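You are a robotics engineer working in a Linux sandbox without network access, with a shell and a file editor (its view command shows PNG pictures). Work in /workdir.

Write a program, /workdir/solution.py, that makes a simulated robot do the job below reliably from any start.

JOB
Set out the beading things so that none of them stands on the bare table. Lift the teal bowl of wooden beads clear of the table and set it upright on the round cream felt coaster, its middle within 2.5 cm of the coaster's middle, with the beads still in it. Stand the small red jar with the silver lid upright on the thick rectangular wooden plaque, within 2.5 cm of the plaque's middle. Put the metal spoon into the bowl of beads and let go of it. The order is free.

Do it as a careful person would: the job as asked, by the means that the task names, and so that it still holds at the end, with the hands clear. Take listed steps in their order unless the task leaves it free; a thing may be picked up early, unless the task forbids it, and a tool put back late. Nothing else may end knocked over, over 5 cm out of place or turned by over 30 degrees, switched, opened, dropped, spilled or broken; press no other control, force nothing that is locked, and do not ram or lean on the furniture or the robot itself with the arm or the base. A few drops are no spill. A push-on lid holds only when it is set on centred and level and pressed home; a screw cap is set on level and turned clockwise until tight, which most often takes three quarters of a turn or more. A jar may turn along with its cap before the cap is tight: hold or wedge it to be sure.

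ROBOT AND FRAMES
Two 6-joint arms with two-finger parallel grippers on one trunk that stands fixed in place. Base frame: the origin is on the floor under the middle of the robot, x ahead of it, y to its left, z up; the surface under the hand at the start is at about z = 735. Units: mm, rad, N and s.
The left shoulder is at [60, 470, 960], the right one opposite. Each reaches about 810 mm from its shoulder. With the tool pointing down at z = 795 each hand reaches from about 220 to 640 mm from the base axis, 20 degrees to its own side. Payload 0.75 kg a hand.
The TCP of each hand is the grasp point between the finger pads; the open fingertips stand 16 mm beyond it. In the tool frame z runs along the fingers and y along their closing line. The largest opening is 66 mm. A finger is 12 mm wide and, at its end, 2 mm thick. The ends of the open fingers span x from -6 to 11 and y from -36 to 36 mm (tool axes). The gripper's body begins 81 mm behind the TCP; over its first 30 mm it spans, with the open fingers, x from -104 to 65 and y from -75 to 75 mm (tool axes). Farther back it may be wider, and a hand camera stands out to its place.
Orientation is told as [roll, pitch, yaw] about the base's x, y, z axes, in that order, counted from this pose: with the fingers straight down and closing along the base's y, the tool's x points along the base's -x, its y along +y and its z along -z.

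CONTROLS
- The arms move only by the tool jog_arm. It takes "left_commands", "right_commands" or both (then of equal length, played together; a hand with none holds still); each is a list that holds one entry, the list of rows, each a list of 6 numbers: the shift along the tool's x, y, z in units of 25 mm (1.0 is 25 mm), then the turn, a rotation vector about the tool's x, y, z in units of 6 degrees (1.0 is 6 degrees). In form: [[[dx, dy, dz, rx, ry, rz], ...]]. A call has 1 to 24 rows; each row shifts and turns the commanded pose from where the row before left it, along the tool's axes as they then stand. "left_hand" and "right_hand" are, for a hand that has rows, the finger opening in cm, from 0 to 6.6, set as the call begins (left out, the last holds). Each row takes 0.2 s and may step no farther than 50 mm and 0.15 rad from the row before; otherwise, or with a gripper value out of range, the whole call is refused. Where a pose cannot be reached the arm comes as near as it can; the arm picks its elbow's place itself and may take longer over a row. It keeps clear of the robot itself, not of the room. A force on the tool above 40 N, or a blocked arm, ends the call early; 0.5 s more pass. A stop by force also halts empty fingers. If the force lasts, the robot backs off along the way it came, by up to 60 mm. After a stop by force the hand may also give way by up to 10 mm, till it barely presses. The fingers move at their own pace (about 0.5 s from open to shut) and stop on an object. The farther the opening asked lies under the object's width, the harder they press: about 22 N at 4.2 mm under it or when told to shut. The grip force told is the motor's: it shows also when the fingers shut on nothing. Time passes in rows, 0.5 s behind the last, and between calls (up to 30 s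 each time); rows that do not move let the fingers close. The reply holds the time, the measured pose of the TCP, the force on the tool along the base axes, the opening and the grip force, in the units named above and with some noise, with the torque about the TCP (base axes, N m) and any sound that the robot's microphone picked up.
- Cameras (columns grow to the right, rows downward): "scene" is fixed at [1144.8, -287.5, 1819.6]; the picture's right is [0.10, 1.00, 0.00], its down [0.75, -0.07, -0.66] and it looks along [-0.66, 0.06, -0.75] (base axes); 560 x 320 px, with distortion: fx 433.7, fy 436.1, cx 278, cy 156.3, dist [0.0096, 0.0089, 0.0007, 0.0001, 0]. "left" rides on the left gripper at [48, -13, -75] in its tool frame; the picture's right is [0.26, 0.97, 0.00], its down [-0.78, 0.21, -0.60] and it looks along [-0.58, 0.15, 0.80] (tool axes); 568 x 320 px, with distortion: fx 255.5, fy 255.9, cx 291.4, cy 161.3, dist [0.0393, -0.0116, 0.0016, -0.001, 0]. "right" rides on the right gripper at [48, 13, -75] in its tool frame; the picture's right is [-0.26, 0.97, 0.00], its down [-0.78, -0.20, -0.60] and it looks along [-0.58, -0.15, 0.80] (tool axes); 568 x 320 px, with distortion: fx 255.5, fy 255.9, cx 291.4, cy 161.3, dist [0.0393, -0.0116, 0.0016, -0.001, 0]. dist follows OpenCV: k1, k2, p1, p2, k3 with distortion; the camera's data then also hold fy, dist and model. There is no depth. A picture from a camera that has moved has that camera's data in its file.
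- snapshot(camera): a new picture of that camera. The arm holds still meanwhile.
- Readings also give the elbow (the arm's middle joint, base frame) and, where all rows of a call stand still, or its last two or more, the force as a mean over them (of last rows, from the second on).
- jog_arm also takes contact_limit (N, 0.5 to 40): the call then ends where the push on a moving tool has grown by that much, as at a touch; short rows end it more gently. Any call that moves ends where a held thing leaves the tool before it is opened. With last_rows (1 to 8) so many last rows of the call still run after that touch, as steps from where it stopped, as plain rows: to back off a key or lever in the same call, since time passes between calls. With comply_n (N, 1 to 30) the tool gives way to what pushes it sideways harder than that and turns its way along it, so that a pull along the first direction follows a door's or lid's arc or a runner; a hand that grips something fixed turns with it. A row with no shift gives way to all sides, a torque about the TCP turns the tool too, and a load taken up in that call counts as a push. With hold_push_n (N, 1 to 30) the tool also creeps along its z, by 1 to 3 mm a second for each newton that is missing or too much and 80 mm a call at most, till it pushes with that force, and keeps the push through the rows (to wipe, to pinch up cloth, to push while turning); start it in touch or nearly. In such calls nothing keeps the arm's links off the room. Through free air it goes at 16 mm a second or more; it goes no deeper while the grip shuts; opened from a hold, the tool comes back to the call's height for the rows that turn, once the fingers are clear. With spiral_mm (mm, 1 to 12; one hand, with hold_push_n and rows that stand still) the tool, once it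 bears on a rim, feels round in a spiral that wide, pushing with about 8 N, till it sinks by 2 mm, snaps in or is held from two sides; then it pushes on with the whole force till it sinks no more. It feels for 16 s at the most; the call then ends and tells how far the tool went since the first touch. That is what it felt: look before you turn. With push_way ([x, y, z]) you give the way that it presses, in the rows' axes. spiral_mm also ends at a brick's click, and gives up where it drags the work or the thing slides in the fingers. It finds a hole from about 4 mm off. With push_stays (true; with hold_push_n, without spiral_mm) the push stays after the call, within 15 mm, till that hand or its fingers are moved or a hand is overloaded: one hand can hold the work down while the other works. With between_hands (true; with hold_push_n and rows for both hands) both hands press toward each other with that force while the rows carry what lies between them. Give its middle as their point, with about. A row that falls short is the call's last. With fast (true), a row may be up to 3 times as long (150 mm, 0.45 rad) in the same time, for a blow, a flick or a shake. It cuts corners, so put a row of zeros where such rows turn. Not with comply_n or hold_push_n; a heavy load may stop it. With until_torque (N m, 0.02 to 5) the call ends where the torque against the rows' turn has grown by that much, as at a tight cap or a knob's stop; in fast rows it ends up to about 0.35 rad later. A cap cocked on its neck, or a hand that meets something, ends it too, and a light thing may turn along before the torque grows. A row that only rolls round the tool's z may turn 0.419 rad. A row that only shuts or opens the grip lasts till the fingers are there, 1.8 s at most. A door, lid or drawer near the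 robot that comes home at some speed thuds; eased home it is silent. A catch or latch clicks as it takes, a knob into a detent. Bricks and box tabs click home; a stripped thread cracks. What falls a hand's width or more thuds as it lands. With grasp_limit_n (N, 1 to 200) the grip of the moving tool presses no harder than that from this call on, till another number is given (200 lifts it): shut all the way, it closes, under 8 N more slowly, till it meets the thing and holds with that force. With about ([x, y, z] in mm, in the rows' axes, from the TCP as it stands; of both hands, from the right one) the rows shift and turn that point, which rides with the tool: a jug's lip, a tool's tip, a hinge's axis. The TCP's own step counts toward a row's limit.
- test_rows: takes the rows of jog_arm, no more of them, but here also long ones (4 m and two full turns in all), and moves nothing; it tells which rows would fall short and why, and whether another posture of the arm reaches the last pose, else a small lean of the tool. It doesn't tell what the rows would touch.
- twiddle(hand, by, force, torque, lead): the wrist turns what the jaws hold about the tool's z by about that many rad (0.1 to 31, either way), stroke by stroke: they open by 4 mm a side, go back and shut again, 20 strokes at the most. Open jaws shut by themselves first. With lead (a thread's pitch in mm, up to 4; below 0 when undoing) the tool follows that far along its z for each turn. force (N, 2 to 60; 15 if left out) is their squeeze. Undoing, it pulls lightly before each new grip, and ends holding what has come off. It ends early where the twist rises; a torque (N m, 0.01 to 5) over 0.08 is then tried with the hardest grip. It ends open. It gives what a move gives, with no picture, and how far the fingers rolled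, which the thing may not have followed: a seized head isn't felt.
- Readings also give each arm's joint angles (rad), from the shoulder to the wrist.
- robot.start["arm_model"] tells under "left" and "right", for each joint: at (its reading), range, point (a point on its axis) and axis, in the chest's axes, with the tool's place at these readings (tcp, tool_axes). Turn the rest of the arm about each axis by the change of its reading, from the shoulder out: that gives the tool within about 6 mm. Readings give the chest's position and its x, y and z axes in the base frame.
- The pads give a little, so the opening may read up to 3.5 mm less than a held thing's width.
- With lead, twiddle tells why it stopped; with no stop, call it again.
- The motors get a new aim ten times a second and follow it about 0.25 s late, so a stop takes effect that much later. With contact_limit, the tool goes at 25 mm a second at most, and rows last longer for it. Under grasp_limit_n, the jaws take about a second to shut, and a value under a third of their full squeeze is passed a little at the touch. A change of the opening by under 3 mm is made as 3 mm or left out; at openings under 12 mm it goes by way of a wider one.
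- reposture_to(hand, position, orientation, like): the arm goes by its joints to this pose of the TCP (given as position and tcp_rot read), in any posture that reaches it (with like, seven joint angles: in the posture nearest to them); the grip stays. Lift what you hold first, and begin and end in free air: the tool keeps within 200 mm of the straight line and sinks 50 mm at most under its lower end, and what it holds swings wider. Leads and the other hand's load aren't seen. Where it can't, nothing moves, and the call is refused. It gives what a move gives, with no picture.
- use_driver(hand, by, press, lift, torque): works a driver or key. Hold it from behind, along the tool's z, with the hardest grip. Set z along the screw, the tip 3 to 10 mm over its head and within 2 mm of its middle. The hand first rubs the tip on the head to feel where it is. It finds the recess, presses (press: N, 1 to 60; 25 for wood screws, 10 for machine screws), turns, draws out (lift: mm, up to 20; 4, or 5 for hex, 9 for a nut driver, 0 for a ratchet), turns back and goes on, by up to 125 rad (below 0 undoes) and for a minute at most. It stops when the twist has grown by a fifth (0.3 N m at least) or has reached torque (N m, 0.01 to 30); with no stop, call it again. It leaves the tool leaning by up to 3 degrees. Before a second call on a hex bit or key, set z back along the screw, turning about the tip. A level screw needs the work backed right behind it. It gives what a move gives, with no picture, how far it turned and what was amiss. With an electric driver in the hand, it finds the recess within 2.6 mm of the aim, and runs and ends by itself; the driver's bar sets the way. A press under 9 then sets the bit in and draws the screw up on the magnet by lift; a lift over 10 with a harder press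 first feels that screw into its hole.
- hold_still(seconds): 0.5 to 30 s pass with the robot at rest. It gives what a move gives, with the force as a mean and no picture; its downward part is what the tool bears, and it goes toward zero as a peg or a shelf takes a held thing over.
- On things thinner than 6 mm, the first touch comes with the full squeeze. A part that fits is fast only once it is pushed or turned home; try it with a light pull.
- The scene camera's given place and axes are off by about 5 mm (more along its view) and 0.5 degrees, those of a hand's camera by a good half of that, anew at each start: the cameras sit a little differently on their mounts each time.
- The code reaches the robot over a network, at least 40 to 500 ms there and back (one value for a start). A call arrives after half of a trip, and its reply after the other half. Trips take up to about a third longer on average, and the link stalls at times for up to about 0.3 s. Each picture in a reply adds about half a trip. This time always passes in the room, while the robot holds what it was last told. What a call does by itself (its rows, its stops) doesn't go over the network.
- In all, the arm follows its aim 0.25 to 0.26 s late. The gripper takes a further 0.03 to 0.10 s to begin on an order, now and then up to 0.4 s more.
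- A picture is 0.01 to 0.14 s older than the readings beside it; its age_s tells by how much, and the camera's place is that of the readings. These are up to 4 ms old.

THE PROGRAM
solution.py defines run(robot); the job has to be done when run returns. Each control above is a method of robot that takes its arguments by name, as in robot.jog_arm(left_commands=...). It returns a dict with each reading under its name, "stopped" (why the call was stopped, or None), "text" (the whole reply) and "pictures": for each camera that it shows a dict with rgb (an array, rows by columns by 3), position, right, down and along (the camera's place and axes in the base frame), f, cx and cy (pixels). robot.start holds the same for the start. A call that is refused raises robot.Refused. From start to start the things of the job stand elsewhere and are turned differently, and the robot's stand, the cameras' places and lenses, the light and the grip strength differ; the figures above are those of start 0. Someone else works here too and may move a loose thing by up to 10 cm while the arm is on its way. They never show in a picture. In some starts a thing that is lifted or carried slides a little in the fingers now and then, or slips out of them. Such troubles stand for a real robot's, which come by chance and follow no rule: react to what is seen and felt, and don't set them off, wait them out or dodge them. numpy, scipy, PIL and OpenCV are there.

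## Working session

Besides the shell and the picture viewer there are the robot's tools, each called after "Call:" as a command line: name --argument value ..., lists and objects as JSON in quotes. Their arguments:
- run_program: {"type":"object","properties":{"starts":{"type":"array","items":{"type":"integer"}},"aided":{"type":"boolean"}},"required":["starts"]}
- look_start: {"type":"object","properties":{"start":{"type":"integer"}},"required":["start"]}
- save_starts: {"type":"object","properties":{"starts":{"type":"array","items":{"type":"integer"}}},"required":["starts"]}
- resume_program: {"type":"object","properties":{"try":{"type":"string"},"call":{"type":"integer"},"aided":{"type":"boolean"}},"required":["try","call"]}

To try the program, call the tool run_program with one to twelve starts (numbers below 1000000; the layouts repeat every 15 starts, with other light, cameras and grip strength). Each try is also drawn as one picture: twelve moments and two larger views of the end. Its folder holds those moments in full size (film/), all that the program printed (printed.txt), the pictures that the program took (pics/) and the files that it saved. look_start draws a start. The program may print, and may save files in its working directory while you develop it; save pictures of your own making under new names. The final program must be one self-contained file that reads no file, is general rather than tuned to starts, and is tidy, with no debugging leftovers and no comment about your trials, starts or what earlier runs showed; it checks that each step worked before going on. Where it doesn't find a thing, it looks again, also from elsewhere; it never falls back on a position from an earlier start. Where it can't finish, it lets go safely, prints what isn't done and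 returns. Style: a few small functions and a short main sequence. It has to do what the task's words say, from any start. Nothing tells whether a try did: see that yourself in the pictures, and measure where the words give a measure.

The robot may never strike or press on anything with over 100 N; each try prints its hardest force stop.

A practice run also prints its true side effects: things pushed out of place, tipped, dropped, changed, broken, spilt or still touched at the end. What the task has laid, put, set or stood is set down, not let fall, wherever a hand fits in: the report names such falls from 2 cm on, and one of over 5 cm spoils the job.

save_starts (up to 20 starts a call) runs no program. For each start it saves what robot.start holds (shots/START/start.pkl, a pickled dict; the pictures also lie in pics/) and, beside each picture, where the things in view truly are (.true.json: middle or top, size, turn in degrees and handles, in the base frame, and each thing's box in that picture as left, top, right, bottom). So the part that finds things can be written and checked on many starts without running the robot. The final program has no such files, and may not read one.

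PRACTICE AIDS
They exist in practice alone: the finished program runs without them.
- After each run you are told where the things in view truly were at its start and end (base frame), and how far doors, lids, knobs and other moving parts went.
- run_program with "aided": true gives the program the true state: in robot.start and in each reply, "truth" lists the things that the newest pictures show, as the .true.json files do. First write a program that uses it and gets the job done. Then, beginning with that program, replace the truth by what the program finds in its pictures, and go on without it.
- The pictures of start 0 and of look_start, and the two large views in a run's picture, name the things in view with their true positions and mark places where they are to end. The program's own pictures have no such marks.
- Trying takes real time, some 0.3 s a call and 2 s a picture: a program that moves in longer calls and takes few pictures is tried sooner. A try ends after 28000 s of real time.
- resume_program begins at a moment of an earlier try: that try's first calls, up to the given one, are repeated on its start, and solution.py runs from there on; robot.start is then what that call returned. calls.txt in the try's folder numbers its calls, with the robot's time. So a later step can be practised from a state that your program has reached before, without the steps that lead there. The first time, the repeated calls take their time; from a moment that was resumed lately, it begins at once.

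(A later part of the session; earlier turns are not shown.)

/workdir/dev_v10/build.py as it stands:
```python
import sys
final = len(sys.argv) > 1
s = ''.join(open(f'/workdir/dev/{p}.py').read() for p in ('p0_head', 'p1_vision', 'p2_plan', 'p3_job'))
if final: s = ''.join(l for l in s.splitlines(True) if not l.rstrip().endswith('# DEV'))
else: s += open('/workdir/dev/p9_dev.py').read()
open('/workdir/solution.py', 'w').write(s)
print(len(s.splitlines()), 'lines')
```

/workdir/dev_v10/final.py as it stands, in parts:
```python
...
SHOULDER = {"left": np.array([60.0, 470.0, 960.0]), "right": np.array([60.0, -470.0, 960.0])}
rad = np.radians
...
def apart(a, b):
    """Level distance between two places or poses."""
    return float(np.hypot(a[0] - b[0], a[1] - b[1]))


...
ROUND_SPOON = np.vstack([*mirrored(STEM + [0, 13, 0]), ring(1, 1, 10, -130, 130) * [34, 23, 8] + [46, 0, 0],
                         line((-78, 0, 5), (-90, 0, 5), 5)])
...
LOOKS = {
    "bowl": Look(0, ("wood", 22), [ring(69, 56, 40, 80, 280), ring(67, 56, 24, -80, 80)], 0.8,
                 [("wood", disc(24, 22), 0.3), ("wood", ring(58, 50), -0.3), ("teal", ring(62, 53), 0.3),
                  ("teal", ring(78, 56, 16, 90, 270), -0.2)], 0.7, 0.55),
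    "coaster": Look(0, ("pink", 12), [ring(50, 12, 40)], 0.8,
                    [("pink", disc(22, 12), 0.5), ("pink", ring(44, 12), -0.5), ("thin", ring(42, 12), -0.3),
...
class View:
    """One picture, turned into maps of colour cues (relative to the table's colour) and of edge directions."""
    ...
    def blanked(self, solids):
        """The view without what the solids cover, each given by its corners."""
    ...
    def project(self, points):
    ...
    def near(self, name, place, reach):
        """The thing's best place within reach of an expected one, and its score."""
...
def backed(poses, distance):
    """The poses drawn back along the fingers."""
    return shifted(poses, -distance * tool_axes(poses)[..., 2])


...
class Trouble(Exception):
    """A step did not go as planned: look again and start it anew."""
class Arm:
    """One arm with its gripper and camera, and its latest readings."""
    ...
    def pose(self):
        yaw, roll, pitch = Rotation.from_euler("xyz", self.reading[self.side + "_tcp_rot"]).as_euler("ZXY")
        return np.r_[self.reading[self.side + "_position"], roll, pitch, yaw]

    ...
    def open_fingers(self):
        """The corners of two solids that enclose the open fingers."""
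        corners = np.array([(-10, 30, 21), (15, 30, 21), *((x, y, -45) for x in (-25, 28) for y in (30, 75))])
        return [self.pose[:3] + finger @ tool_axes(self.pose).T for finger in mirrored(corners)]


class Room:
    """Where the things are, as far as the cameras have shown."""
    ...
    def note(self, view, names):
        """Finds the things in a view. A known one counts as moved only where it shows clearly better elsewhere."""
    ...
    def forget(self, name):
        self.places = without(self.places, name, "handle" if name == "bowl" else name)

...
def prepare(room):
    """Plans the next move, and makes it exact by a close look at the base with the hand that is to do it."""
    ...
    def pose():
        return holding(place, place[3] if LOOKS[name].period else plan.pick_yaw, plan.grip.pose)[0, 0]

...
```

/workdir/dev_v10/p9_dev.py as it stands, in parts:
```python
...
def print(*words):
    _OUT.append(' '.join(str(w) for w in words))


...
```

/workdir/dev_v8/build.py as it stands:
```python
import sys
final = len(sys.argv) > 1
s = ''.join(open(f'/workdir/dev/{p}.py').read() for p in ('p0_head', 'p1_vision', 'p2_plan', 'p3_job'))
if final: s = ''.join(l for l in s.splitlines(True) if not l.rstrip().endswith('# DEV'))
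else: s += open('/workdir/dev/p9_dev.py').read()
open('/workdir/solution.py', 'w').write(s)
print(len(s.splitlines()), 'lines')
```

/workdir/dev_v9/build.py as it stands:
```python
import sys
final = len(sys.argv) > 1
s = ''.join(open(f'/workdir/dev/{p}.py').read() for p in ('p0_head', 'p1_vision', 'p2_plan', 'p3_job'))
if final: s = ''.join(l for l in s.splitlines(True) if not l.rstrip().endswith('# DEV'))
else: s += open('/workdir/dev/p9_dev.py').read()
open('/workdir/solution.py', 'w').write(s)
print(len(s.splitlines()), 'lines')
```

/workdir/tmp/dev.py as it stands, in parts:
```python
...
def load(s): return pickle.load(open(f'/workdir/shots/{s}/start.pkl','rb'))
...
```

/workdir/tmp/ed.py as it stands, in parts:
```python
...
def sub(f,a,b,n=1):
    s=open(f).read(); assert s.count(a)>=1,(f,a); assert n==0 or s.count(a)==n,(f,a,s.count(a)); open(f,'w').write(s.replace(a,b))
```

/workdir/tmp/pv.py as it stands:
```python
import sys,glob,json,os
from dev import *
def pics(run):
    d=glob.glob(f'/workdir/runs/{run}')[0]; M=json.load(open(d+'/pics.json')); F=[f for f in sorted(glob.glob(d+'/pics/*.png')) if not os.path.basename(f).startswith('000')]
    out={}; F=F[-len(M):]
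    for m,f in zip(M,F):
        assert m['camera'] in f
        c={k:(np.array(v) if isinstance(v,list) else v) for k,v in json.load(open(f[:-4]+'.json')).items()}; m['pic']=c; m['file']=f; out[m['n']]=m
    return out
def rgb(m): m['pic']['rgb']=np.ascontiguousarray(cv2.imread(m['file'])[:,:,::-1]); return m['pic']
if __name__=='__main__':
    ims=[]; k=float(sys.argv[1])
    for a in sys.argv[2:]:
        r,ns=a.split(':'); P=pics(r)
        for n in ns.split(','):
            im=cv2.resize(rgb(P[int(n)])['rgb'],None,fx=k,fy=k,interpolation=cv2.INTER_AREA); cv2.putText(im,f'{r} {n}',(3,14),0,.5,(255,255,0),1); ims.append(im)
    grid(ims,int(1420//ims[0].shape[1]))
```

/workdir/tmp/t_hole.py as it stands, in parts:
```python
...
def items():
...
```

View /workdir/tmp/m.png

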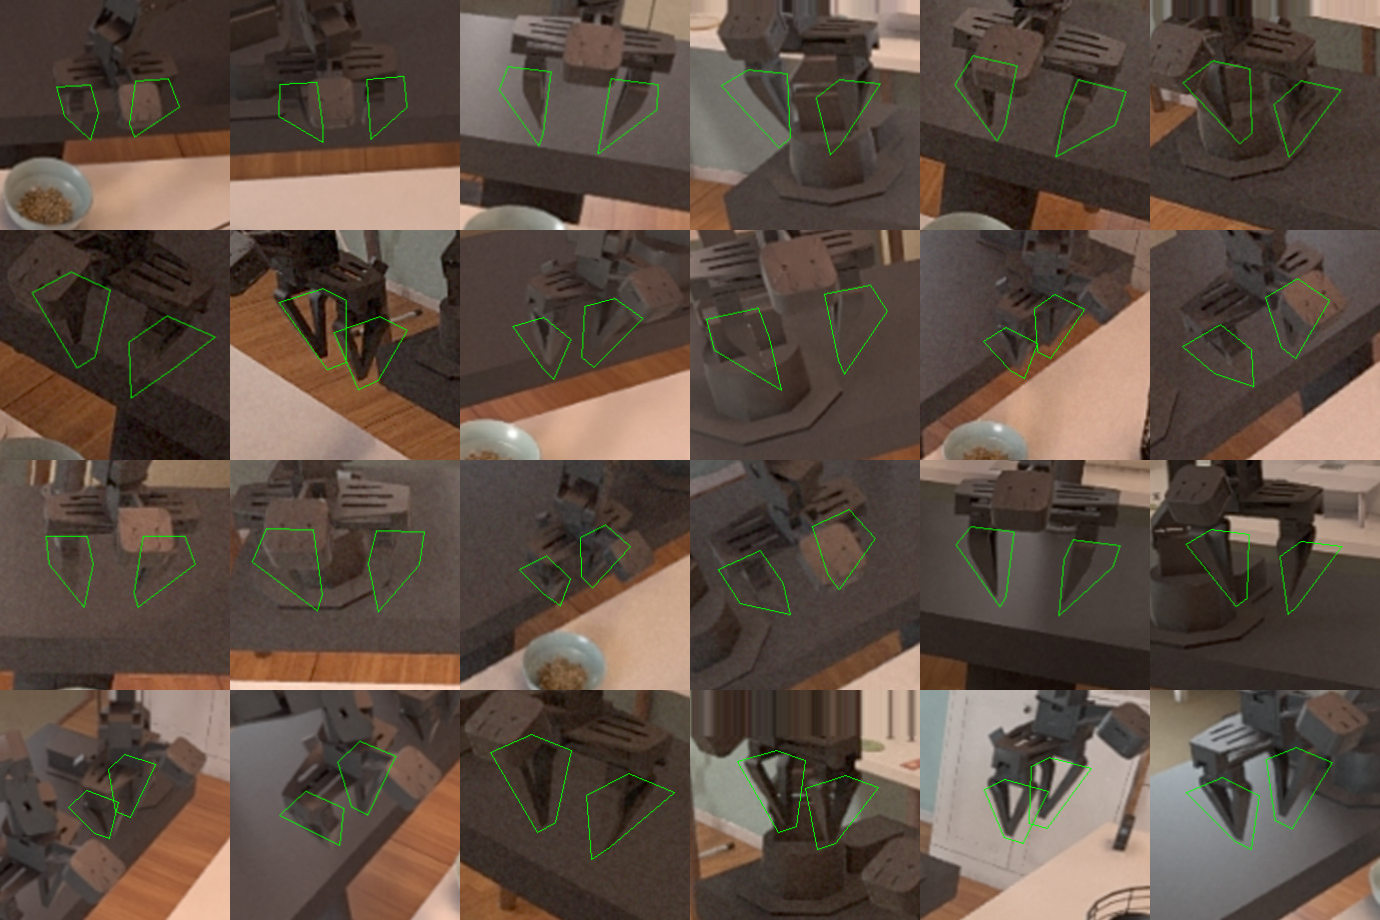

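```bash
cd /workdir && cp -r dev dev_v11_before 2>/dev/null; cp solution.py dev_v11_before/final.py; cd tmp && grep -n "doubted\|refuted\|self.scene = View\|out of sight\|ROUND_SPOON" ../dev/p*.py && python - <<'EOF'
from dev import load
import numpy as np
D=np.array([load(s)['pictures']['scene']['dist'] for s in range(75)]); print(D.min(0),D.max(0))
P=np.array([load(s)['pictures']['scene']['position'] for s in range(75)]); print(P.min(0),P.max(0))
EOF
```

```text
../dev/p1_vision.py:43:ROUND_SPOON = np.vstack([*mirrored(STEM + [0, 13, 0]), ring(1, 1, 10, -130, 130) * [34, 23, 8] + [46, 0, 0],
../dev/p1_vision.py:71:                   ("thin", ROUND_SPOON, -0.8), ("plain", ROUND_SPOON, 0.3)], 1.0, 0.88),
../dev/p3_job.py:122:        self.refuted = {name: [] for name in LOOKS}  # places at which a close look did not show the thing
../dev/p3_job.py:169:            doubted = place is None or any(apart(place, spot) < 30 for spot in self.refuted[name])
../dev/p3_job.py:170:            if known is None and score > look.least * (1.1 if doubted else max(0.8, 1 - 0.04 * self.setbacks)):
../dev/p3_job.py:189:        self.scene = View({**picture, "position": picture["position"] + self.offset[:3]})
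../dev/p3_job.py:198:            self.refuted[name].append(place)
../dev/p3_job.py:286:        raise Trouble("what is left is out of sight or out of reach")
[0.0096 0.0089 0.0007 0.0001 0.    ] [0.0096 0.0089 0.0007 0.0001 0.    ]
[-279.6 -779.7 1332.2] [1285.4  677.2 1910. ]
```

```bash
cd /workdir/tmp && sed -n 160,204p ../dev/p3_job.py && sed -n 278,298p ../dev/p3_job.py
```

```text
        log("search", name, place, round(score, 2))  # DEV
        return place, score

    def note(self, view, names):
        """Finds the things in a view. A known one counts as moved only where it shows clearly better elsewhere."""
        moved = False
        for name in names:
            look, known = LOOKS[name], self.places.get(name)
            place, score = self.search(view, name)
            doubted = place is None or any(apart(place, spot) < 30 for spot in self.refuted[name])
            if known is None and score > look.least * (1.1 if doubted else max(0.8, 1 - 0.04 * self.setbacks)):
                self.places[name] = place
            elif known is not None and score > look.least and name == "bowl" and apart(place, known) < 40:
                self.places[name] = place  # the same camera has shown the coaster, so this tells best how well it sits
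            elif known is not None and score > max(look.least, view.match(look, np.r_[known, 0, 0][None])[0] + 0.15):
                turned = name == "spoon" and abs(wrap(place - known)[3]) > 0.2
                if turned or apart(place, known) > (40 if self.paired(name, 17) else 10):
                    self.forget(name)
                    self.places[name], moved = place, True
            if name == "jar" and self.missing([name]) and self.setbacks:
                self.note(view, ["fallen jar"])
        return moved

    def forget(self, name):
        self.places = without(self.places, name, "handle" if name == "bowl" else name)

    def glance(self, *names):
        """Takes a scene picture. True if one of the things has moved."""
        picture = self.robot.snapshot(camera="scene")["pictures"]["scene"]
        self.scene = View({**picture, "position": picture["position"] + self.offset[:3]})
        return self.note(self.scene, names)

    def sight(self, arm, name, place, reach):
        """The thing's place as the hand's camera shows it, within reach of where it is expected."""
        found, score = arm.view().near(name, place, reach)
        log("sight", name, found, round(score, 2))  # DEV
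        if score < LOOKS[name].faint:
            self.forget(name)
            self.refuted[name].append(place)
            raise Trouble(f"the {name} is not where it should be")
        return found

    def align(self, offset):
        """Takes another offset of the scene camera's reckoning, and shifts all places along."""
        step = (offset - self.offset) * [1, 1, 0, 0]
    return plan


def prepare(room):
    """Plans the next move, and makes it exact by a close look at the base with the hand that is to do it."""
    plans = [best_plan(room, name) for name in room.undone() if not room.missing([name, HANDLING[name].base])]
    plan = min(plans, key=lambda plan: max(plan.cost, INFEASIBLE), default=None)  # the first that fits, else the best
    if plan is None or plan.cost > (TIGHT if room.setbacks else INFEASIBLE):
        raise Trouble("what is left is out of sight or out of reach")
    log("plan", plan.name, plan.side, round(plan.cost, 1), plan.grip.pose[:3], np.degrees([*plan.grip.pose[3:], plan.pick_yaw or 0, plan.put_yaw or 0]), plan.spot, "off", room.offset)  # DEV
    if plan.spot is None and not room.covers_base(plan.name):
        arm, (place, pose) = room.arms[plan.side], goal_of(plan, room.places)
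        arm.travel(viewpoint(pose, place, NEAR), room.places)
        room.align(room.offset + room.sight(arm, HANDLING[plan.name].base, place, 42) - place)
        room.offsets.append(room.offset)
        hover = raised(goal_of(plan, room.places)[1], HANDLING[plan.name].hover)
        if strain(plan.side, hover, {}) > (leeway(plan) if room.setbacks else INFEASIBLE):
            raise Trouble("the base is farther off than it seemed")
    return plan
```

```bash
cd /workdir/tmp && python - <<'EOF'
from ed import *
sub(V,'''("thin", ROUND_SPOON, -0.8), ("plain", ROUND_SPOON, 0.3)], 1.0, 0.88),''',
      '''("thin", ROUND_SPOON, -0.8), ("plain", ROUND_SPOON, 0.3), ("teal", ROUND_SPOON, -0.5)], 1.0, 0.88),''')
sub(J,'''            doubted = place is None or any(apart(place, spot) < 30 for spot in self.refuted[name])
            if known is None and score > look.least * (1.1 if doubted else max(0.8, 1 - 0.04 * self.setbacks)):
''','''            doubt = 0.1 * sum(place is None or apart(place, spot) < 30 for spot in self.refuted[name])
            if known is None and score > look.least * (1 + doubt if doubt else max(0.8, 1 - 0.04 * self.setbacks)):
''')
sub(J,'''    def glance(self, *names):
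''','''    def refute(self, name, place):
        """Gives up a thing's place. Each time, it takes a clearer sight to believe in that place again."""
        self.forget(name)
        self.refuted[name].append(place)

    def glance(self, *names):
''')
sub(J,'''        self.scene = View({**picture, "position": picture["position"] + self.offset[:3]})
''','''        fingers = [finger for arm in self.arms.values() if arm.width > 60 for finger in arm.open_fingers()]
        self.scene = View({**picture, "position": picture["position"] + self.offset[:3]}).blanked(fingers)
''')
sub(J,'''            self.forget(name)
            self.refuted[name].append(place)
            raise Trouble(f"the {name} is not''','''            self.refute(name, place)
            raise Trouble(f"the {name} is not''')
sub(J,'''  # places at which a close look did not show the thing''','''  # places at which the thing was seen, but not confirmed''')
sub(J,'''        raise Trouble("what is left is out of sight or out of reach")
''','''        if plan and plan.name == "spoon" and room.setbacks:  # some other long, thin thing may have been taken for it
            room.refute("spoon", room.places["spoon"])
        raise Trouble("what is left is out of sight or out of reach")
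''')
EOF
cd /workdir && python dev/build.py final && diff dev_v10/final.py solution.py; awk 'length>120' solution.py | head; wc -l solution.py
```

```text
952 lines
98c98
<                    ("thin", ROUND_SPOON, -0.8), ("plain", ROUND_SPOON, 0.3)], 1.0, 0.88),
---
>                    ("thin", ROUND_SPOON, -0.8), ("plain", ROUND_SPOON, 0.3), ("teal", ROUND_SPOON, -0.5)], 1.0, 0.88),
653c653
<         self.refuted = {name: [] for name in LOOKS}  # places at which a close look did not show the thing
---
>         self.refuted = {name: [] for name in LOOKS}  # places at which the thing was seen, but not confirmed
699,700c699,700
<             doubted = place is None or any(apart(place, spot) < 30 for spot in self.refuted[name])
<             if known is None and score > look.least * (1.1 if doubted else max(0.8, 1 - 0.04 * self.setbacks)):
---
>             doubt = 0.1 * sum(place is None or apart(place, spot) < 30 for spot in self.refuted[name])
>             if known is None and score > look.least * (1 + doubt if doubt else max(0.8, 1 - 0.04 * self.setbacks)):
715a716,720
>     def refute(self, name, place):
>         """Gives up a thing's place. Each time, it takes a clearer sight to believe in that place again."""
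>         self.forget(name)
>         self.refuted[name].append(place)
> 
719c724,725
<         self.scene = View({**picture, "position": picture["position"] + self.offset[:3]})
---
>         fingers = [finger for arm in self.arms.values() if arm.width > 60 for finger in arm.open_fingers()]
>         self.scene = View({**picture, "position": picture["position"] + self.offset[:3]}).blanked(fingers)
726,727c732
<             self.forget(name)
<             self.refuted[name].append(place)
---
>             self.refute(name, place)
811a817,818
>         if plan and plan.name == "spoon" and room.setbacks:  # some other long, thin thing may have been taken for it
>             room.refute("spoon", room.places["spoon"])
952 solution.py
```

```bash
cd /workdir/tmp && cat > t_mat3.py <<'EOF'
import sys,glob,json,os,pickle,cv2
from multiprocessing import Pool
from pv import pics,rgb
exec(''.join(open(f'/workdir/dev/{p}.py').read() for p in ('p0_head','p1_vision','p2_plan','p3_job')))
log=lambda *a,**k:None
NEW=LOOKS['spoon']; OLD=NEW._replace(patches=NEW.patches[:-1])
class R: pass
def place(t): return np.r_[t['centre'][:2],t['foot_top_z'][0],rad(t.get('yaw',0))]
def one(run):
    out=[]
    try: P=pics(run)
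    except Exception as e: return out
    for n,m in P.items():
        r=R(); r.start=m['reading']
        if 'left_position' not in r.start: continue
        arms={s:Arm(r,s) for s in SHOULDER}; T=m['truth']
        if m['camera']!='scene':
            a=arms[m['camera']]
            if 'spoon' in m['seen'] and T['spoon']['centre'][2]<746 and apart(a.pose,T['spoon']['centre'])<130 and a.pose[2]<900:
                v=View(rgb(m),backed(a.pose,-16)[:3]); s=[]
                for l in (OLD,NEW): LOOKS['spoon']=l; s.append(v.near('spoon',place(T['spoon']),24)[1])
                out.append(('hand',run,n,*s))
        else:
            v=View(rgb(m)); b=v.blanked([f for a in arms.values() if a.width>60 for f in a.open_fingers()])
            lost=((v.cues['plain']>0.5)&(b.cues['plain']==0)).sum()
            if lost>30:
                for k in ('jar','bowl','plaque','coaster','spoon'):
                    if k in m['seen'] and T[k]['centre'][2]<787:
                        p=place(T[k]); u=v.project(p[:3]+[0,0,10]).astype(int)
                        box=(slice(max(u[1]-35,0),max(u[1]+35,0)),slice(max(u[0]-35,0),max(u[0]+35,0)))
                        if (v.cues['plain'][box]!=b.cues['plain'][box]).any():
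                            LOOKS['spoon']=OLD; s0=v.near(k,p,18)[1]; LOOKS['spoon']=NEW; out.append((k,run,n,s0,b.near(k,p,18)[1]))
    return out
if __name__=='__main__':
    cv2.setNumThreads(1)
    runs=[d.split('/')[3] for d in sorted(glob.glob('/workdir/runs/0[2-4]*/pics.json')) if int(d.split('/')[3][:3])>=28]
    O=sum(Pool(2).map(one,runs,1),[]); pickle.dump(O,open('mat3.pkl','wb'))
    for k in ('hand','jar','bowl','plaque','coaster','spoon'):
        A=[o for o in O if o[0]==k]; print(k,len(A))
        print('  lowest',[(o[1],o[2],round(o[3],2),round(o[4],2)) for o in sorted(A,key=lambda o:o[4])[:6]])
        print('  loss  ',[(o[1],o[2],round(o[3],2),round(o[4],2)) for o in sorted(A,key=lambda o:o[4]-o[3])[:6]])
EOF
time python t_mat3.py
```

```text
hand 203
  lowest [('028_start0', 6, 0.0, 0.0), ('032_start124', 156, 0.4, 0.37), ('032_start119', 499, 0.8, 0.65), ('042_start161', 151, 0.99, 0.97), ('042_start161', 33, 1.01, 0.98), ('032_start119', 452, 1.02, 1.02)]
  loss   [('028_start0', 210, 1.36, 1.22), ('032_start119', 499, 0.8, 0.65), ('029_start113', 343, 1.33, 1.18), ('032_start119', 456, 1.3, 1.16), ('033_start130', 246, 1.37, 1.24), ('033_start115', 293, 1.34, 1.22)]
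jar 1
  lowest [('038_start155', 4, 0.85, 0.85)]
  loss   [('038_start155', 4, 0.85, 0.85)]
bowl 4
  lowest [('043_start160', 333, 0.77, 0.78), ('043_start160', 167, 0.94, 0.93), ('043_start160', 259, 0.93, 0.94), ('043_start160', 214, 0.94, 0.94)]
  loss   [('043_start160', 167, 0.94, 0.93), ('043_start160', 214, 0.94, 0.94), ('043_start160', 259, 0.93, 0.94), ('043_start160', 333, 0.77, 0.78)]
plaque 0
  lowest []
  loss   []
coaster 6
  lowest [('043_start160', 167, 0.0, 0.0), ('043_start160', 214, 0.0, 0.0), ('043_start160', 259, 0.0, 0.0), ('043_start160', 333, 0.0, 0.0), ('043_start160', 5, 0.74, 0.77), ('043_start160', 78, 0.79, 0.79)]
  loss   [('043_start160', 78, 0.79, 0.79), ('043_start160', 167, 0.0, 0.0), ('043_start160', 214, 0.0, 0.0), ('043_start160', 259, 0.0, 0.0), ('043_start160', 333, 0.0, 0.0), ('043_start160', 5, 0.74, 0.77)]
spoon 0
  lowest []
  loss   []
real	0m58.401s
user	1m53.101s
sys	0m1.208s
```

```bash
cd /workdir && cat > tmp/s175b.py <<'EOF'
import sys, json, numpy as np, cv2
sys.path.insert(0,'/workdir')
from solution import *
from PIL import Image
def pic(path):
    p={k:(np.array(v) if isinstance(v,list) else v) for k,v in json.load(open(path.replace('.png','.json'))).items()}
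    p['rgb']=np.array(Image.open(path).convert('RGB')); return p
class R: pass
for teal in (False,True):
    keep=LOOKS['spoon']
    if not teal: LOOKS['spoon']=keep._replace(patches=keep.patches[:-1])
    r=R(); r.start={'pictures':{'scene':pic('runs/045_start175/pics/437_scene.png')}}
    room=Room(r); room.setbacks=2
    room.places={'caddy':np.array([604,336,735,0.]),'plaque':np.array([600,-158,735,rad(-15)]),'jar':np.array([597,-154,751,0.]),'bowl':np.array([268,-253,747,0.]),'coaster':np.array([267,-241,735,0.])}
    for i in range(2):
        room.note(room.scene,['spoon']); print('teal',teal,'round',i,'spoon',room.places.get('spoon'))
        try: prepare(room)
        except Trouble as t: print('  ',t,len(room.refuted['spoon'])); room.setbacks+=1
    LOOKS['spoon']=keep
EOF
python tmp/s175b.py && python -m pyflakes solution.py 2>&1 | head; mkdir -p dev_v12 && cp dev/*.py dev_v12/ && cp solution.py dev_v12/final.py && md5sum solution.py
```

```text
teal False round 0 spoon [757.55271645 -58.19688331 735.           3.19601953]
   what is left is out of sight or out of reach 1
teal False round 1 spoon None
   what is left is out of sight or out of reach 1
teal True round 0 spoon None
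   what is left is out of sight or out of reach 0
teal True round 1 spoon None
   what is left is out of sight or out of reach 0
python3.13: No module named pyflakes
93b81ff305595fda28895a287bacfb73  solution.py
```

Call:
run_program --starts '[181,182,183,184,185,186,187,188]'

```text
start 181: the program ran to its end; ended at 307 s after 232 calls; force stops 0; side effects: none; picture: runs/046_start181/film.png
truly, at the start (base frame, mm): wood bead bowl middle [326.0, 11.0, 763.0], turned -151.0 degrees; wool coaster middle [325.0, -173.0, 741.0], turned 108.0 degrees; bead jar middle [328.0, -291.0, 768.0], turned 145.0 degrees; wooden plaque middle [523.0, -280.0, 743.0], turned 125.0 degrees; bead spoon middle [568.0, -46.0, 742.0], turned 5.0 degrees; black caddy cup middle [537.0, 197.0, 827.0], turned -90.0 degrees; felt pen middle [535.0, 282.0, 860.0], turned -90.0 degrees; felt pen middle [587.0, 272.0, 860.0], turned -91.0 degrees; black caddy cup middle [643.0, 168.0, 827.0], turned -90.0 degrees; felt pen middle [544.0, 334.0, 860.0], turned -91.0 degrees; turning tool caddy basket middle [604.0, 235.0, 804.0], turned to -0.0 degrees (shut 0.0, open 360.0); felt pen middle [641.0, 253.0, 860.0], turned -90.0 degrees; black caddy cup middle [566.0, 303.0, 827.0], turned -90.0 degrees; felt pen middle [596.0, 324.0, 860.0], turned -90.0 degrees; felt pen middle [693.0, 244.0, 860.0], turned -91.0 degrees; felt pen middle [651.0, 305.0, 860.0], turned -91.0 degrees
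truly, at the end (base frame, mm): wood bead bowl middle [334.0, -190.0, 774.0], turned -74.0 degrees; wool coaster middle [325.0, -173.0, 741.0], turned 108.0 degrees; bead jar middle [519.0, -290.0, 784.0], turned 129.0 degrees; wooden plaque middle [523.0, -280.0, 743.0], turned 125.0 degrees; bead spoon middle [327.0, -221.0, 792.0], turned 76.0 degrees; felt pen middle [544.0, 334.0, 860.0], turned -91.0 degrees; felt pen middle [535.0, 282.0, 860.0], turned -90.0 degrees; felt pen middle [596.0, 324.0, 860.0], turned -90.0 degrees; black caddy cup middle [566.0, 303.0, 827.0], turned -90.0 degrees; felt pen middle [587.0, 272.0, 860.0], turned -91.0 degrees; felt pen middle [651.0, 305.0, 860.0], turned -91.0 degrees; black caddy cup middle [537.0, 197.0, 827.0], turned -90.0 degrees; felt pen middle [641.0, 253.0, 860.0], turned -90.0 degrees; turning tool caddy basket middle [604.0, 235.0, 804.0], turned to -0.0 degrees (shut 0.0, open 360.0)
truly, parts that move: turning tool caddy basket turns from 0 (shut) to 360 (open) degrees: -0 at the start, -0 to -0 on the way, -0 at the end

start 182: the program ran to its end; ended at 327 s after 233 calls; force stops 0; side effects: none; picture: runs/046_start182/film.png
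truly, at the start (base frame, mm): wood bead bowl middle [348.0, 48.0, 763.0], turned -63.0 degrees; wool coaster middle [321.0, -213.0, 741.0], turned -146.0 degrees; bead jar middle [400.0, -335.0, 768.0], turned -38.0 degrees; wooden plaque middle [555.0, -266.0, 743.0], turned 100.0 degrees; bead spoon middle [521.0, -1.0, 742.0], turned 106.0 degrees; black caddy cup middle [537.0, 247.0, 827.0], turned -90.0 degrees; felt pen middle [535.0, 332.0, 860.0], turned -90.0 degrees; chipboard picture postcard middle [580.0, -610.0, 736.0], turned -90.0 degrees; felt pen middle [587.0, 322.0, 860.0], turned -91.0 degrees
truly, at the end (base frame, mm): wood bead bowl middle [325.0, -220.0, 775.0], turned -35.0 degrees; wool coaster middle [321.0, -212.0, 741.0], turned -146.0 degrees; bead jar middle [555.0, -271.0, 784.0], turned 36.0 degrees; wooden plaque middle [555.0, -266.0, 743.0], turned 100.0 degrees; bead spoon middle [312.0, -207.0, 791.0], turned -23.0 degrees; felt pen middle [535.0, 332.0, 860.0], turned -90.0 degrees; felt pen middle [587.0, 322.0, 860.0], turned -91.0 degrees; black caddy cup middle [566.0, 353.0, 827.0], turned -90.0 degrees; black caddy cup middle [537.0, 247.0, 827.0], turned -90.0 degrees; felt pen middle [651.0, 355.0, 860.0], turned -91.0 degrees; felt pen middle [641.0, 303.0, 860.0], turned -90.0 degrees; turning tool caddy basket middle [604.0, 285.0, 804.0], turned to -0.0 degrees (shut 0.0, open 360.0); black caddy cup middle [672.0, 324.0, 827.0], turned -90.0 degrees; felt pen middle [693.0, 294.0, 860.0], turned -91.0 degrees; chipboard picture postcard middle [580.0, -610.0, 736.0], turned -90.0 degrees
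truly, parts that move: turning tool caddy basket turns from 0 (shut) to 360 (open) degrees: -0 at the start, -0 to -0 on the way, -0 at the end

start 183: the program ran to its end; ended at 601 s after 408 calls; force stops 0; side effects: none; picture: runs/046_start183/film.png
truly, at the start (base frame, mm): wood bead bowl middle [340.0, 50.0, 763.0], turned -146.0 degrees; wool coaster middle [312.0, -185.0, 741.0], turned -180.0 degrees; bead jar middle [419.0, -302.0, 768.0], turned 38.0 degrees; wooden plaque middle [583.0, -27.0, 743.0], turned 16.0 degrees; bead spoon middle [530.0, 110.0, 742.0], turned 148.0 degrees; black caddy cup middle [587.0, 297.0, 827.0], turned -90.0 degrees; felt pen middle [585.0, 382.0, 860.0], turned -90.0 degrees; felt pen middle [637.0, 372.0, 860.0], turned -91.0 degrees; black caddy cup middle [693.0, 268.0, 827.0], turned -90.0 degrees; felt pen middle [595.0, 434.0, 860.0], turned -91.0 degrees; turning tool caddy basket middle [654.0, 335.0, 804.0], turned to -0.0 degrees (shut 0.0, open 360.0)
truly, at the end (base frame, mm): wood bead bowl middle [309.0, -179.0, 775.0], turned -96.0 degrees; wool coaster middle [311.0, -186.0, 741.0], turned -180.0 degrees; bead jar middle [581.0, -33.0, 784.0], turned -35.0 degrees; wooden plaque middle [583.0, -27.0, 743.0], turned 16.0 degrees; bead spoon middle [287.0, -197.0, 791.0], turned 45.0 degrees; felt pen middle [585.0, 382.0, 860.0], turned -90.0 degrees; felt pen middle [595.0, 434.0, 860.0], turned -91.0 degrees; felt pen middle [637.0, 372.0, 860.0], turned -91.0 degrees; felt pen middle [646.0, 424.0, 860.0], turned -90.0 degrees; black caddy cup middle [616.0, 403.0, 827.0], turned -90.0 degrees; black caddy cup middle [587.0, 297.0, 827.0], turned -90.0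 degrees; felt pen middle [701.0, 405.0, 860.0], turned -91.0 degrees; felt pen middle [691.0, 353.0, 860.0], turned -90.0 degrees; turning tool caddy basket middle [654.0, 335.0, 804.0], turned to -0.0 degrees (shut 0.0, open 360.0)
truly, parts that move: turning tool caddy basket turns from 0 (shut) to 360 (open) degrees: -0 at the start, -0 to -0 on the way, -0 at the end
Trying again: stopped in row 7 (right hand): the held thing left the tool; the commanded pose is now the measured one
Trying again: stopped in row 10 (right hand): the held thing left the tool; the commanded pose is now the measured one

start 184: the program ran to its end; ended at 424 s after 325 calls; force stops 0; side effects: none; picture: runs/046_start184/film.png
truly, at the start (base frame, mm): wood bead bowl middle [298.0, -53.0, 763.0], turned 6.0 degrees; wool coaster middle [305.0, -221.0, 741.0], turned -180.0 degrees; bead jar middle [387.0, -343.0, 768.0], turned 24.0 degrees; wooden plaque middle [587.0, -216.0, 743.0], turned -100.0 degrees; bead spoon middle [560.0, 134.0, 742.0], turned -131.0 degrees; black caddy cup middle [537.0, 297.0, 827.0], turned -90.0 degrees; felt pen middle [535.0, 382.0, 860.0], turned -90.0 degrees; black caddy cup middle [643.0, 268.0, 827.0], turned -90.0 degrees; turning tool caddy basket middle [604.0, 336.0, 804.0], turned to -0.0 degrees (shut 0.0, open 360.0); chipboard picture postcard middle [580.0, -560.0, 736.0], turned -90.0 degrees; felt pen middle [544.0, 434.0, 860.0], turned -90.0 degrees; black caddy cup middle [565.0, 403.0, 827.0], turned -90.0 degrees
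truly, at the end (base frame, mm): wood bead bowl middle [309.0, -220.0, 775.0], turned 35.0 degrees; wool coaster middle [305.0, -221.0, 741.0], turned -180.0 degrees; bead jar middle [587.0, -214.0, 784.0], turned 133.0 degrees; wooden plaque middle [587.0, -216.0, 743.0], turned -100.0 degrees; bead spoon middle [296.0, -247.0, 793.0], turned 37.0 degrees; felt pen middle [535.0, 382.0, 860.0], turned -90.0 degrees; black caddy cup middle [565.0, 403.0, 827.0], turned -90.0 degrees; black caddy cup middle [537.0, 297.0, 827.0], turned -90.0 degrees; turning tool caddy basket middle [604.0, 336.0, 804.0], turned to -0.0 degrees (shut 0.0, open 360.0); chipboard picture postcard middle [580.0, -560.0, 736.0], turned -90.0 degrees; black caddy cup middle [643.0, 268.0, 827.0], turned -90.0 degrees
truly, parts that move: turning tool caddy basket turns from 0 (shut) to 360 (open) degrees: -0 at the start, -0 to -0 on the way, -0 at the end

start 185: the program ran to its end; ended at 615 s after 501 calls; force stops 0; side effects: none; picture: runs/046_start185/film.png
truly, at the start (base frame, mm): wood bead bowl middle [285.0, -38.0, 763.0], turned 135.0 degrees; wool coaster middle [395.0, -351.0, 741.0], turned 103.0 degrees; bead jar middle [278.0, -415.0, 768.0], turned 141.0 degrees; wooden plaque middle [537.0, -281.0, 743.0], turned 17.0 degrees; bead spoon middle [527.0, 30.0, 742.0], turned -85.0 degrees; black caddy cup middle [537.0, 197.0, 827.0], turned -90.0 degrees; felt pen middle [535.0, 282.0, 860.0], turned -90.0 degrees; black caddy cup middle [643.0, 168.0, 827.0], turned -90.0 degrees; felt pen middle [587.0, 273.0, 860.0], turned -90.0 degrees; turning tool caddy basket middle [604.0, 236.0, 804.0], turned to -0.0 degrees (shut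 0.0, open 360.0); felt pen middle [641.0, 253.0, 860.0], turned -90.0 degrees; felt pen middle [544.0, 334.0, 860.0], turned -90.0 degrees; black caddy cup middle [565.0, 303.0, 827.0], turned -90.0 degrees; felt pen middle [596.0, 324.0, 860.0], turned -90.0 degrees; felt pen middle [693.0, 244.0, 860.0], turned -90.0 degrees; felt pen middle [651.0, 305.0, 860.0], turned -90.0 degrees
truly, at the end (base frame, mm): wood bead bowl middle [382.0, -353.0, 775.0], turned 97.0 degrees; wool coaster middle [395.0, -350.0, 741.0], turned 103.0 degrees; bead jar middle [528.0, -280.0, 784.0], turned 61.0 degrees; wooden plaque middle [537.0, -281.0, 743.0], turned 17.0 degrees; bead spoon middle [348.0, -368.0, 794.0], turned 15.0 degrees; felt pen middle [544.0, 334.0, 860.0], turned -90.0 degrees; felt pen middle [535.0, 282.0, 860.0], turned -90.0 degrees; felt pen middle [596.0, 324.0, 860.0], turned -90.0 degrees; black caddy cup middle [565.0, 303.0, 827.0], turned -90.0 degrees; felt pen middle [587.0, 273.0, 860.0], turned -90.0 degrees; felt pen middle [651.0, 305.0, 860.0], turned -90.0 degrees; black caddy cup middle [537.0, 197.0, 827.0], turned -90.0 degrees; felt pen middle [641.0, 253.0, 860.0], turned -90.0 degrees; turning tool caddy basket middle [604.0, 236.0, 804.0], turned to -0.0 degrees (shut 0.0, open 360.0)
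truly, parts that move: turning tool caddy basket turns from 0 (shut) to 360 (open) degrees: -0 at the start, -0 to -0 on the way, -0 at the end
Trying again: the bowl is not in the fingers
Trying again: the bowl is not in the fingers
Trying again: the bowl is not in the fingers
Trying again: the bowl is not in the fingers

start 186: the program ran to its end; ended at 578 s after 387 calls; force stops 0; side effects: none; picture: runs/046_start186/film.png
truly, at the start (base frame, mm): wood bead bowl middle [425.0, 157.0, 763.0], turned 83.0 degrees; wool coaster middle [334.0, -93.0, 741.0], turned -17.0 degrees; bead jar middle [525.0, -238.0, 768.0], turned -59.0 degrees; wooden plaque middle [573.0, -57.0, 743.0], turned -76.0 degrees; bead spoon middle [583.0, 160.0, 742.0], turned 66.0 degrees; black caddy cup middle [587.0, 347.0, 827.0], turned -90.0 degrees; felt pen middle [585.0, 432.0, 860.0], turned -90.0 degrees
truly, at the end (base frame, mm): wood bead bowl middle [332.0, -96.0, 775.0], turned -20.0 degrees; wool coaster middle [334.0, -94.0, 741.0], turned -17.0 degrees; bead jar middle [567.0, -51.0, 784.0], turned 36.0 degrees; wooden plaque middle [573.0, -57.0, 743.0], turned -76.0 degrees; bead spoon middle [354.0, -116.0, 791.0], turned 132.0 degrees; felt pen middle [585.0, 432.0, 860.0], turned -90.0 degrees; felt pen middle [595.0, 484.0, 860.0], turned -91.0 degrees; felt pen middle [637.0, 422.0, 860.0], turned -91.0 degrees; black caddy cup middle [587.0, 347.0, 827.0], turned -90.0 degrees; black caddy cup middle [616.0, 453.0, 827.0], turned -90.0 degrees; felt pen middle [646.0, 474.0, 860.0], turned -90.0 degrees; felt pen middle [691.0, 403.0, 860.0], turned -90.0 degrees; turning tool caddy basket middle [654.0, 385.0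, 804.0], turned to -0.0 degrees (shut 0.0, open 360.0); felt pen middle [701.0, 455.0, 860.0], turned -91.0 degrees; black caddy cup middle [693.0, 318.0, 827.0], turned -90.0 degrees
truly, parts that move: turning tool caddy basket turns from 0 (shut) to 360 (open) degrees: -0 at the start, -0 to -0 on the way, -0 at the end
Trying again: the spoon is not in the fingers

start 187: the program ran to its end; ended at 436 s after 309 calls; force stops 0; side effects: none; picture: runs/046_start187/film.png
truly, at the start (base frame, mm): wood bead bowl middle [389.0, 100.0, 763.0], turned -157.0 degrees; wool coaster middle [371.0, -93.0, 741.0], turned 80.0 degrees; bead jar middle [384.0, -213.0, 768.0], turned -56.0 degrees; wooden plaque middle [604.0, -260.0, 743.0], turned -117.0 degrees; bead spoon middle [639.0, -87.0, 742.0], turned -151.0 degrees
truly, at the end (base frame, mm): wood bead bowl middle [365.0, -106.0, 775.0], turned -106.0 degrees; wool coaster middle [371.0, -91.0, 741.0], turned 80.0 degrees; bead jar middle [610.0, -269.0, 784.0], turned -143.0 degrees; wooden plaque middle [604.0, -260.0, 743.0], turned -117.0 degrees; bead spoon middle [357.0, -123.0, 791.0], turned 44.0 degrees; felt pen middle [635.0, 382.0, 860.0], turned -90.0 degrees; felt pen middle [644.0, 434.0, 860.0], turned -90.0 degrees; felt pen middle [687.0, 373.0, 860.0], turned -90.0 degrees; black caddy cup middle [665.0, 403.0, 827.0], turned -90.0 degrees; felt pen middle [696.0, 424.0, 860.0], turned -90.0 degrees; black caddy cup middle [637.0, 297.0, 827.0], turned -90.0 degrees
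truly, parts that move: turning tool caddy basket turns from 0 (shut) to 360 (open) degrees: -0 at the start, -0 to -0 on the way, -0 at the end

start 188: the program ran to its end; ended at 321 s after 258 calls; force stops 0; side effects: none; picture: runs/046_start188/film.png
truly, at the start (base frame, mm): wood bead bowl middle [360.0, 30.0, 763.0], turned 82.0 degrees; wool coaster middle [312.0, -117.0, 741.0], turned 96.0 degrees; bead jar middle [396.0, -288.0, 768.0], turned -141.0 degrees; wooden plaque middle [538.0, -143.0, 743.0], turned 122.0 degrees; bead spoon middle [523.0, 67.0, 742.0], turned 156.0 degrees; black caddy cup middle [587.0, 247.0, 827.0], turned -90.0 degrees; felt pen middle [585.0, 332.0, 860.0], turned -90.0 degrees
truly, at the end (base frame, mm): wood bead bowl middle [309.0, -129.0, 775.0], turned 121.0 degrees; wool coaster middle [312.0, -117.0, 741.0], turned 96.0 degrees; bead jar middle [540.0, -142.0, 784.0], turned -51.0 degrees; wooden plaque middle [538.0, -143.0, 743.0], turned 122.0 degrees; bead spoon middle [314.0, -145.0, 791.0], turned 97.0 degrees; felt pen middle [585.0, 332.0, 860.0], turned -90.0 degrees; black caddy cup middle [587.0, 247.0, 827.0], turned -90.0 degrees; turning tool caddy basket middle [654.0, 286.0, 804.0], turned to -0.0 degrees (shut 0.0, open 360.0)
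truly, parts that move: turning tool caddy basket turns from 0 (shut) to 360 (open) degrees: -0 at the start, -0 to -0 on the way, -0 at the end
```

View /workdir/runs/046_start185/film.png

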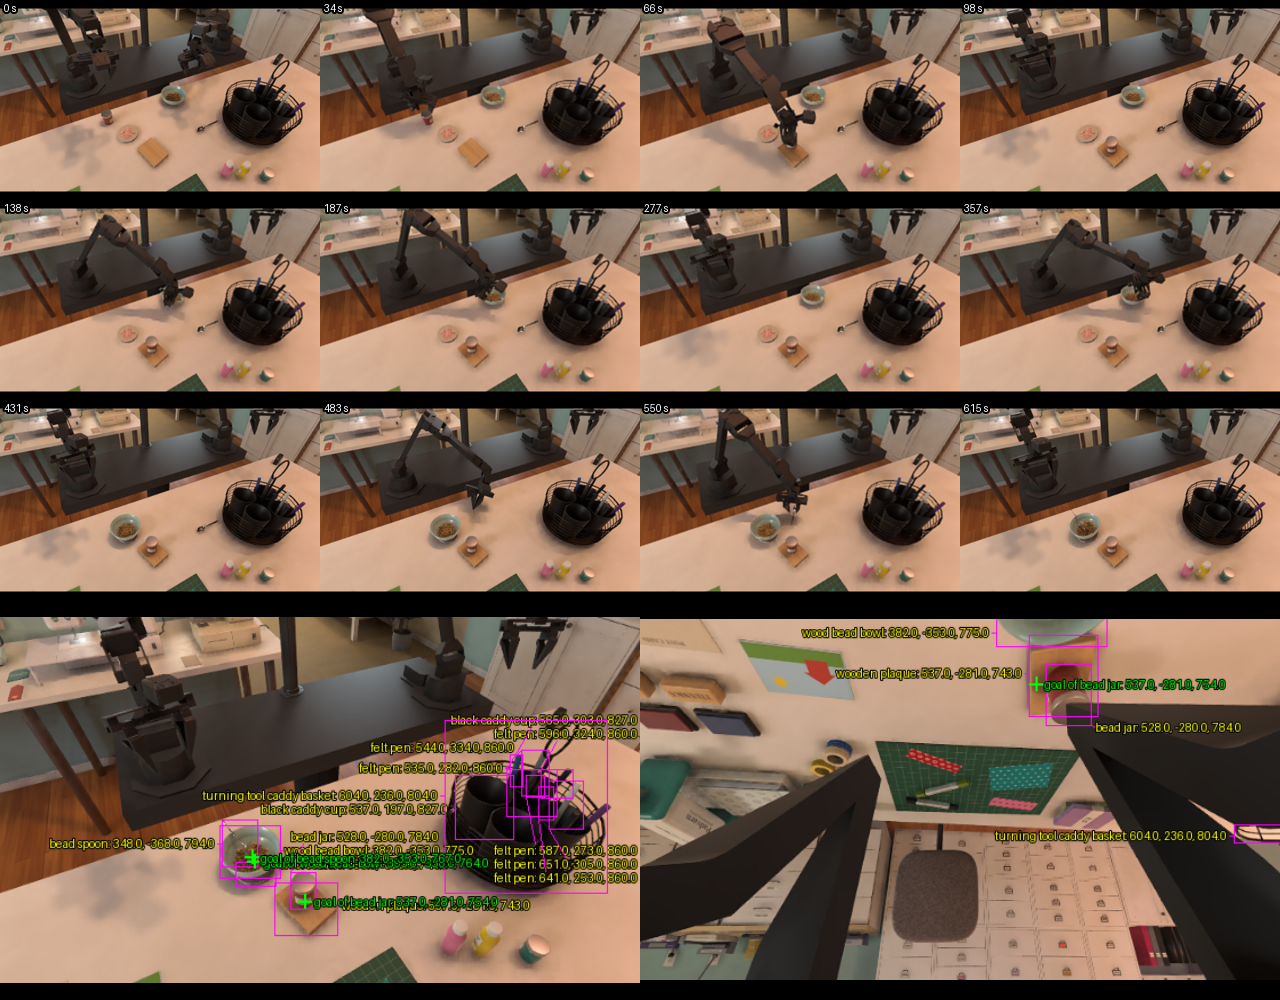

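View /workdir/runs/046_start181/film.png

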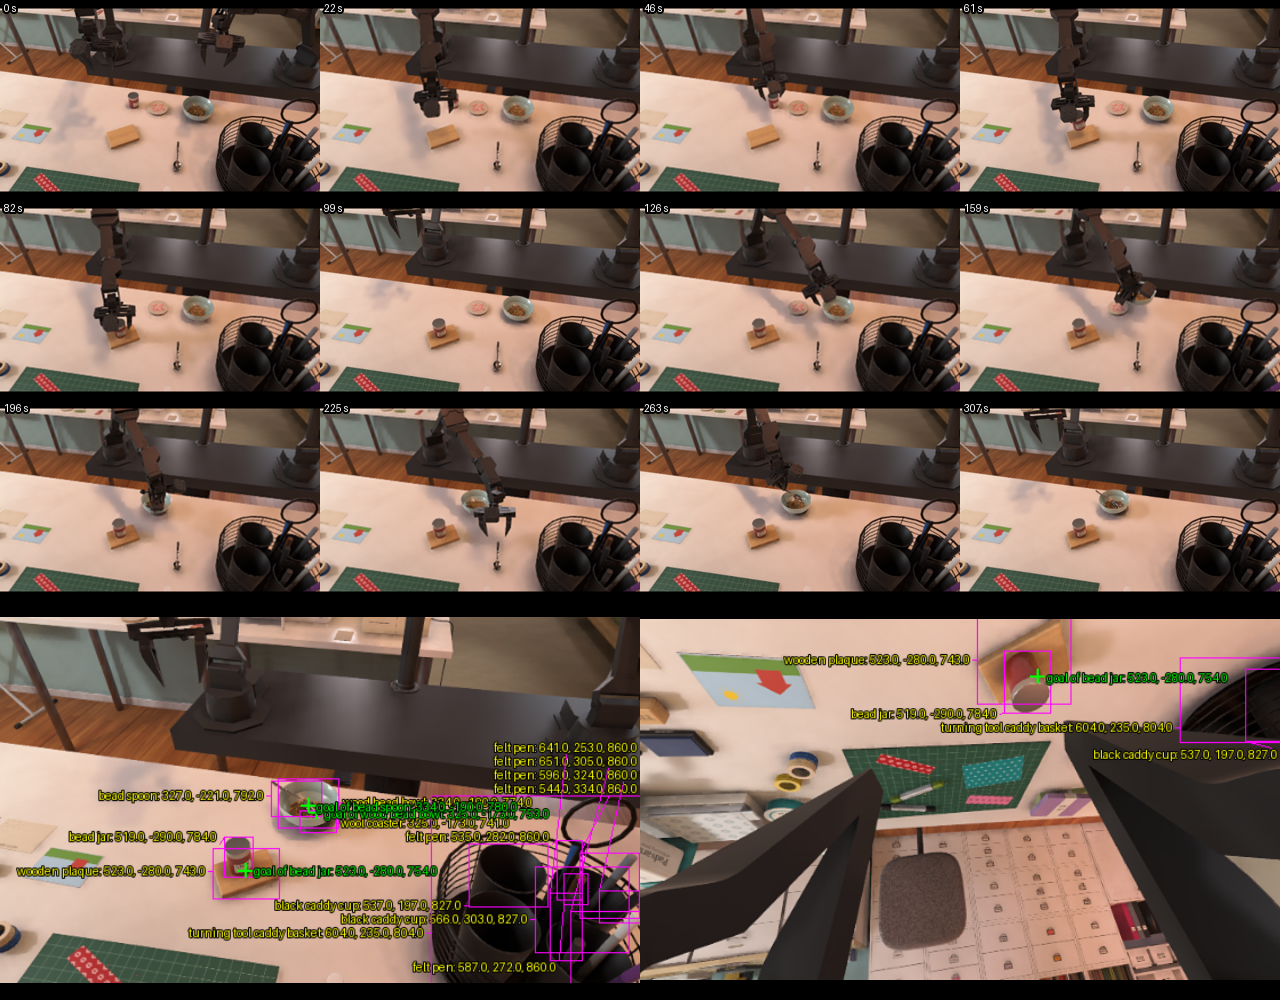

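```bash
cd /workdir && md5sum solution.py && for s in 185 181; do ls runs/046_start$s/pics | grep png | tr '\n' ' '; echo; grep snapshot runs/046_start$s/calls.txt | tr '\n' ';'; echo; done
```

```text
93b81ff305595fda28895a287bacfb73  solution.py
000_left.png 000_right.png 000_scene.png 006_scene.png 009_right.png 011_right.png 015_right.png 048_scene.png 090_right.png 092_scene.png 095_right.png 097_right.png 101_right.png 150_scene.png 152_right.png 155_right.png 158_right.png 211_scene.png 213_right.png 215_right.png 218_right.png 263_scene.png 265_right.png 267_right.png 269_right.png 313_scene.png 315_right.png 317_right.png 319_right.png 351_scene.png 393_right.png 397_scene.png 399_right.png 404_right.png 438_scene.png 475_scene.png 477_right.png 480_right.png 483_right.png 516_scene.png 542_scene.png 544_right.png 
4 14.8 s snapshot;6 21.9 s snapshot;8 26.3 s snapshot;11 29.6 s snapshot;39 60.2 s snapshot;75 93.8 s snapshot;77 98.3 s snapshot;79 105.0 s snapshot;81 109.4 s snapshot;84 112.4 s snapshot;127 157.3 s snapshot;129 163.9 s snapshot;131 168.3 s snapshot;134 171.4 s snapshot;182 221.4 s snapshot;184 228.3 s snapshot;186 232.7 s snapshot;188 234.8 s snapshot;230 279.2 s snapshot;232 286.3 s snapshot;234 290.7 s snapshot;236 292.9 s snapshot;277 338.6 s snapshot;279 345.2 s snapshot;281 349.5 s snapshot;283 351.7 s snapshot;313 387.6 s snapshot;354 425.1 s snapshot;357 431.3 s snapshot;359 438.7 s snapshot;364 443.5 s snapshot;396 482.7 s snapshot;432 521.8 s snapshot;434 528.0 s snapshot;437 536.3 s snapshot;440 539.5 s snapshot;472 577.9 s snapshot;498 605.2 s snapshot;500 611.1 s snapshot;
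000_left.png 000_right.png 000_scene.png 006_scene.png 009_right.png 011_right.png 015_right.png 047_scene.png 088_right.png 091_scene.png 095_right.png 099_right.png 103_right.png 148_scene.png 186_right.png 191_scene.png 193_right.png 195_right.png 198_right.png 233_scene.png 263_scene.png 265_right.png 
4 15.5 s snapshot;6 22.4 s snapshot;8 26.9 s snapshot;11 30.3 s snapshot;38 60.9 s snapshot;73 94.8 s snapshot;75 99.4 s snapshot;78 109.3 s snapshot;81 117.6 s snapshot;84 120.7 s snapshot;124 167.2 s snapshot;159 201.0 s snapshot;163 211.8 s snapshot;165 217.9 s snapshot;167 222.3 s snapshot;169 224.7 s snapshot;201 263.4 s snapshot;229 295.6 s snapshot;231 301.9 s snapshot;
```

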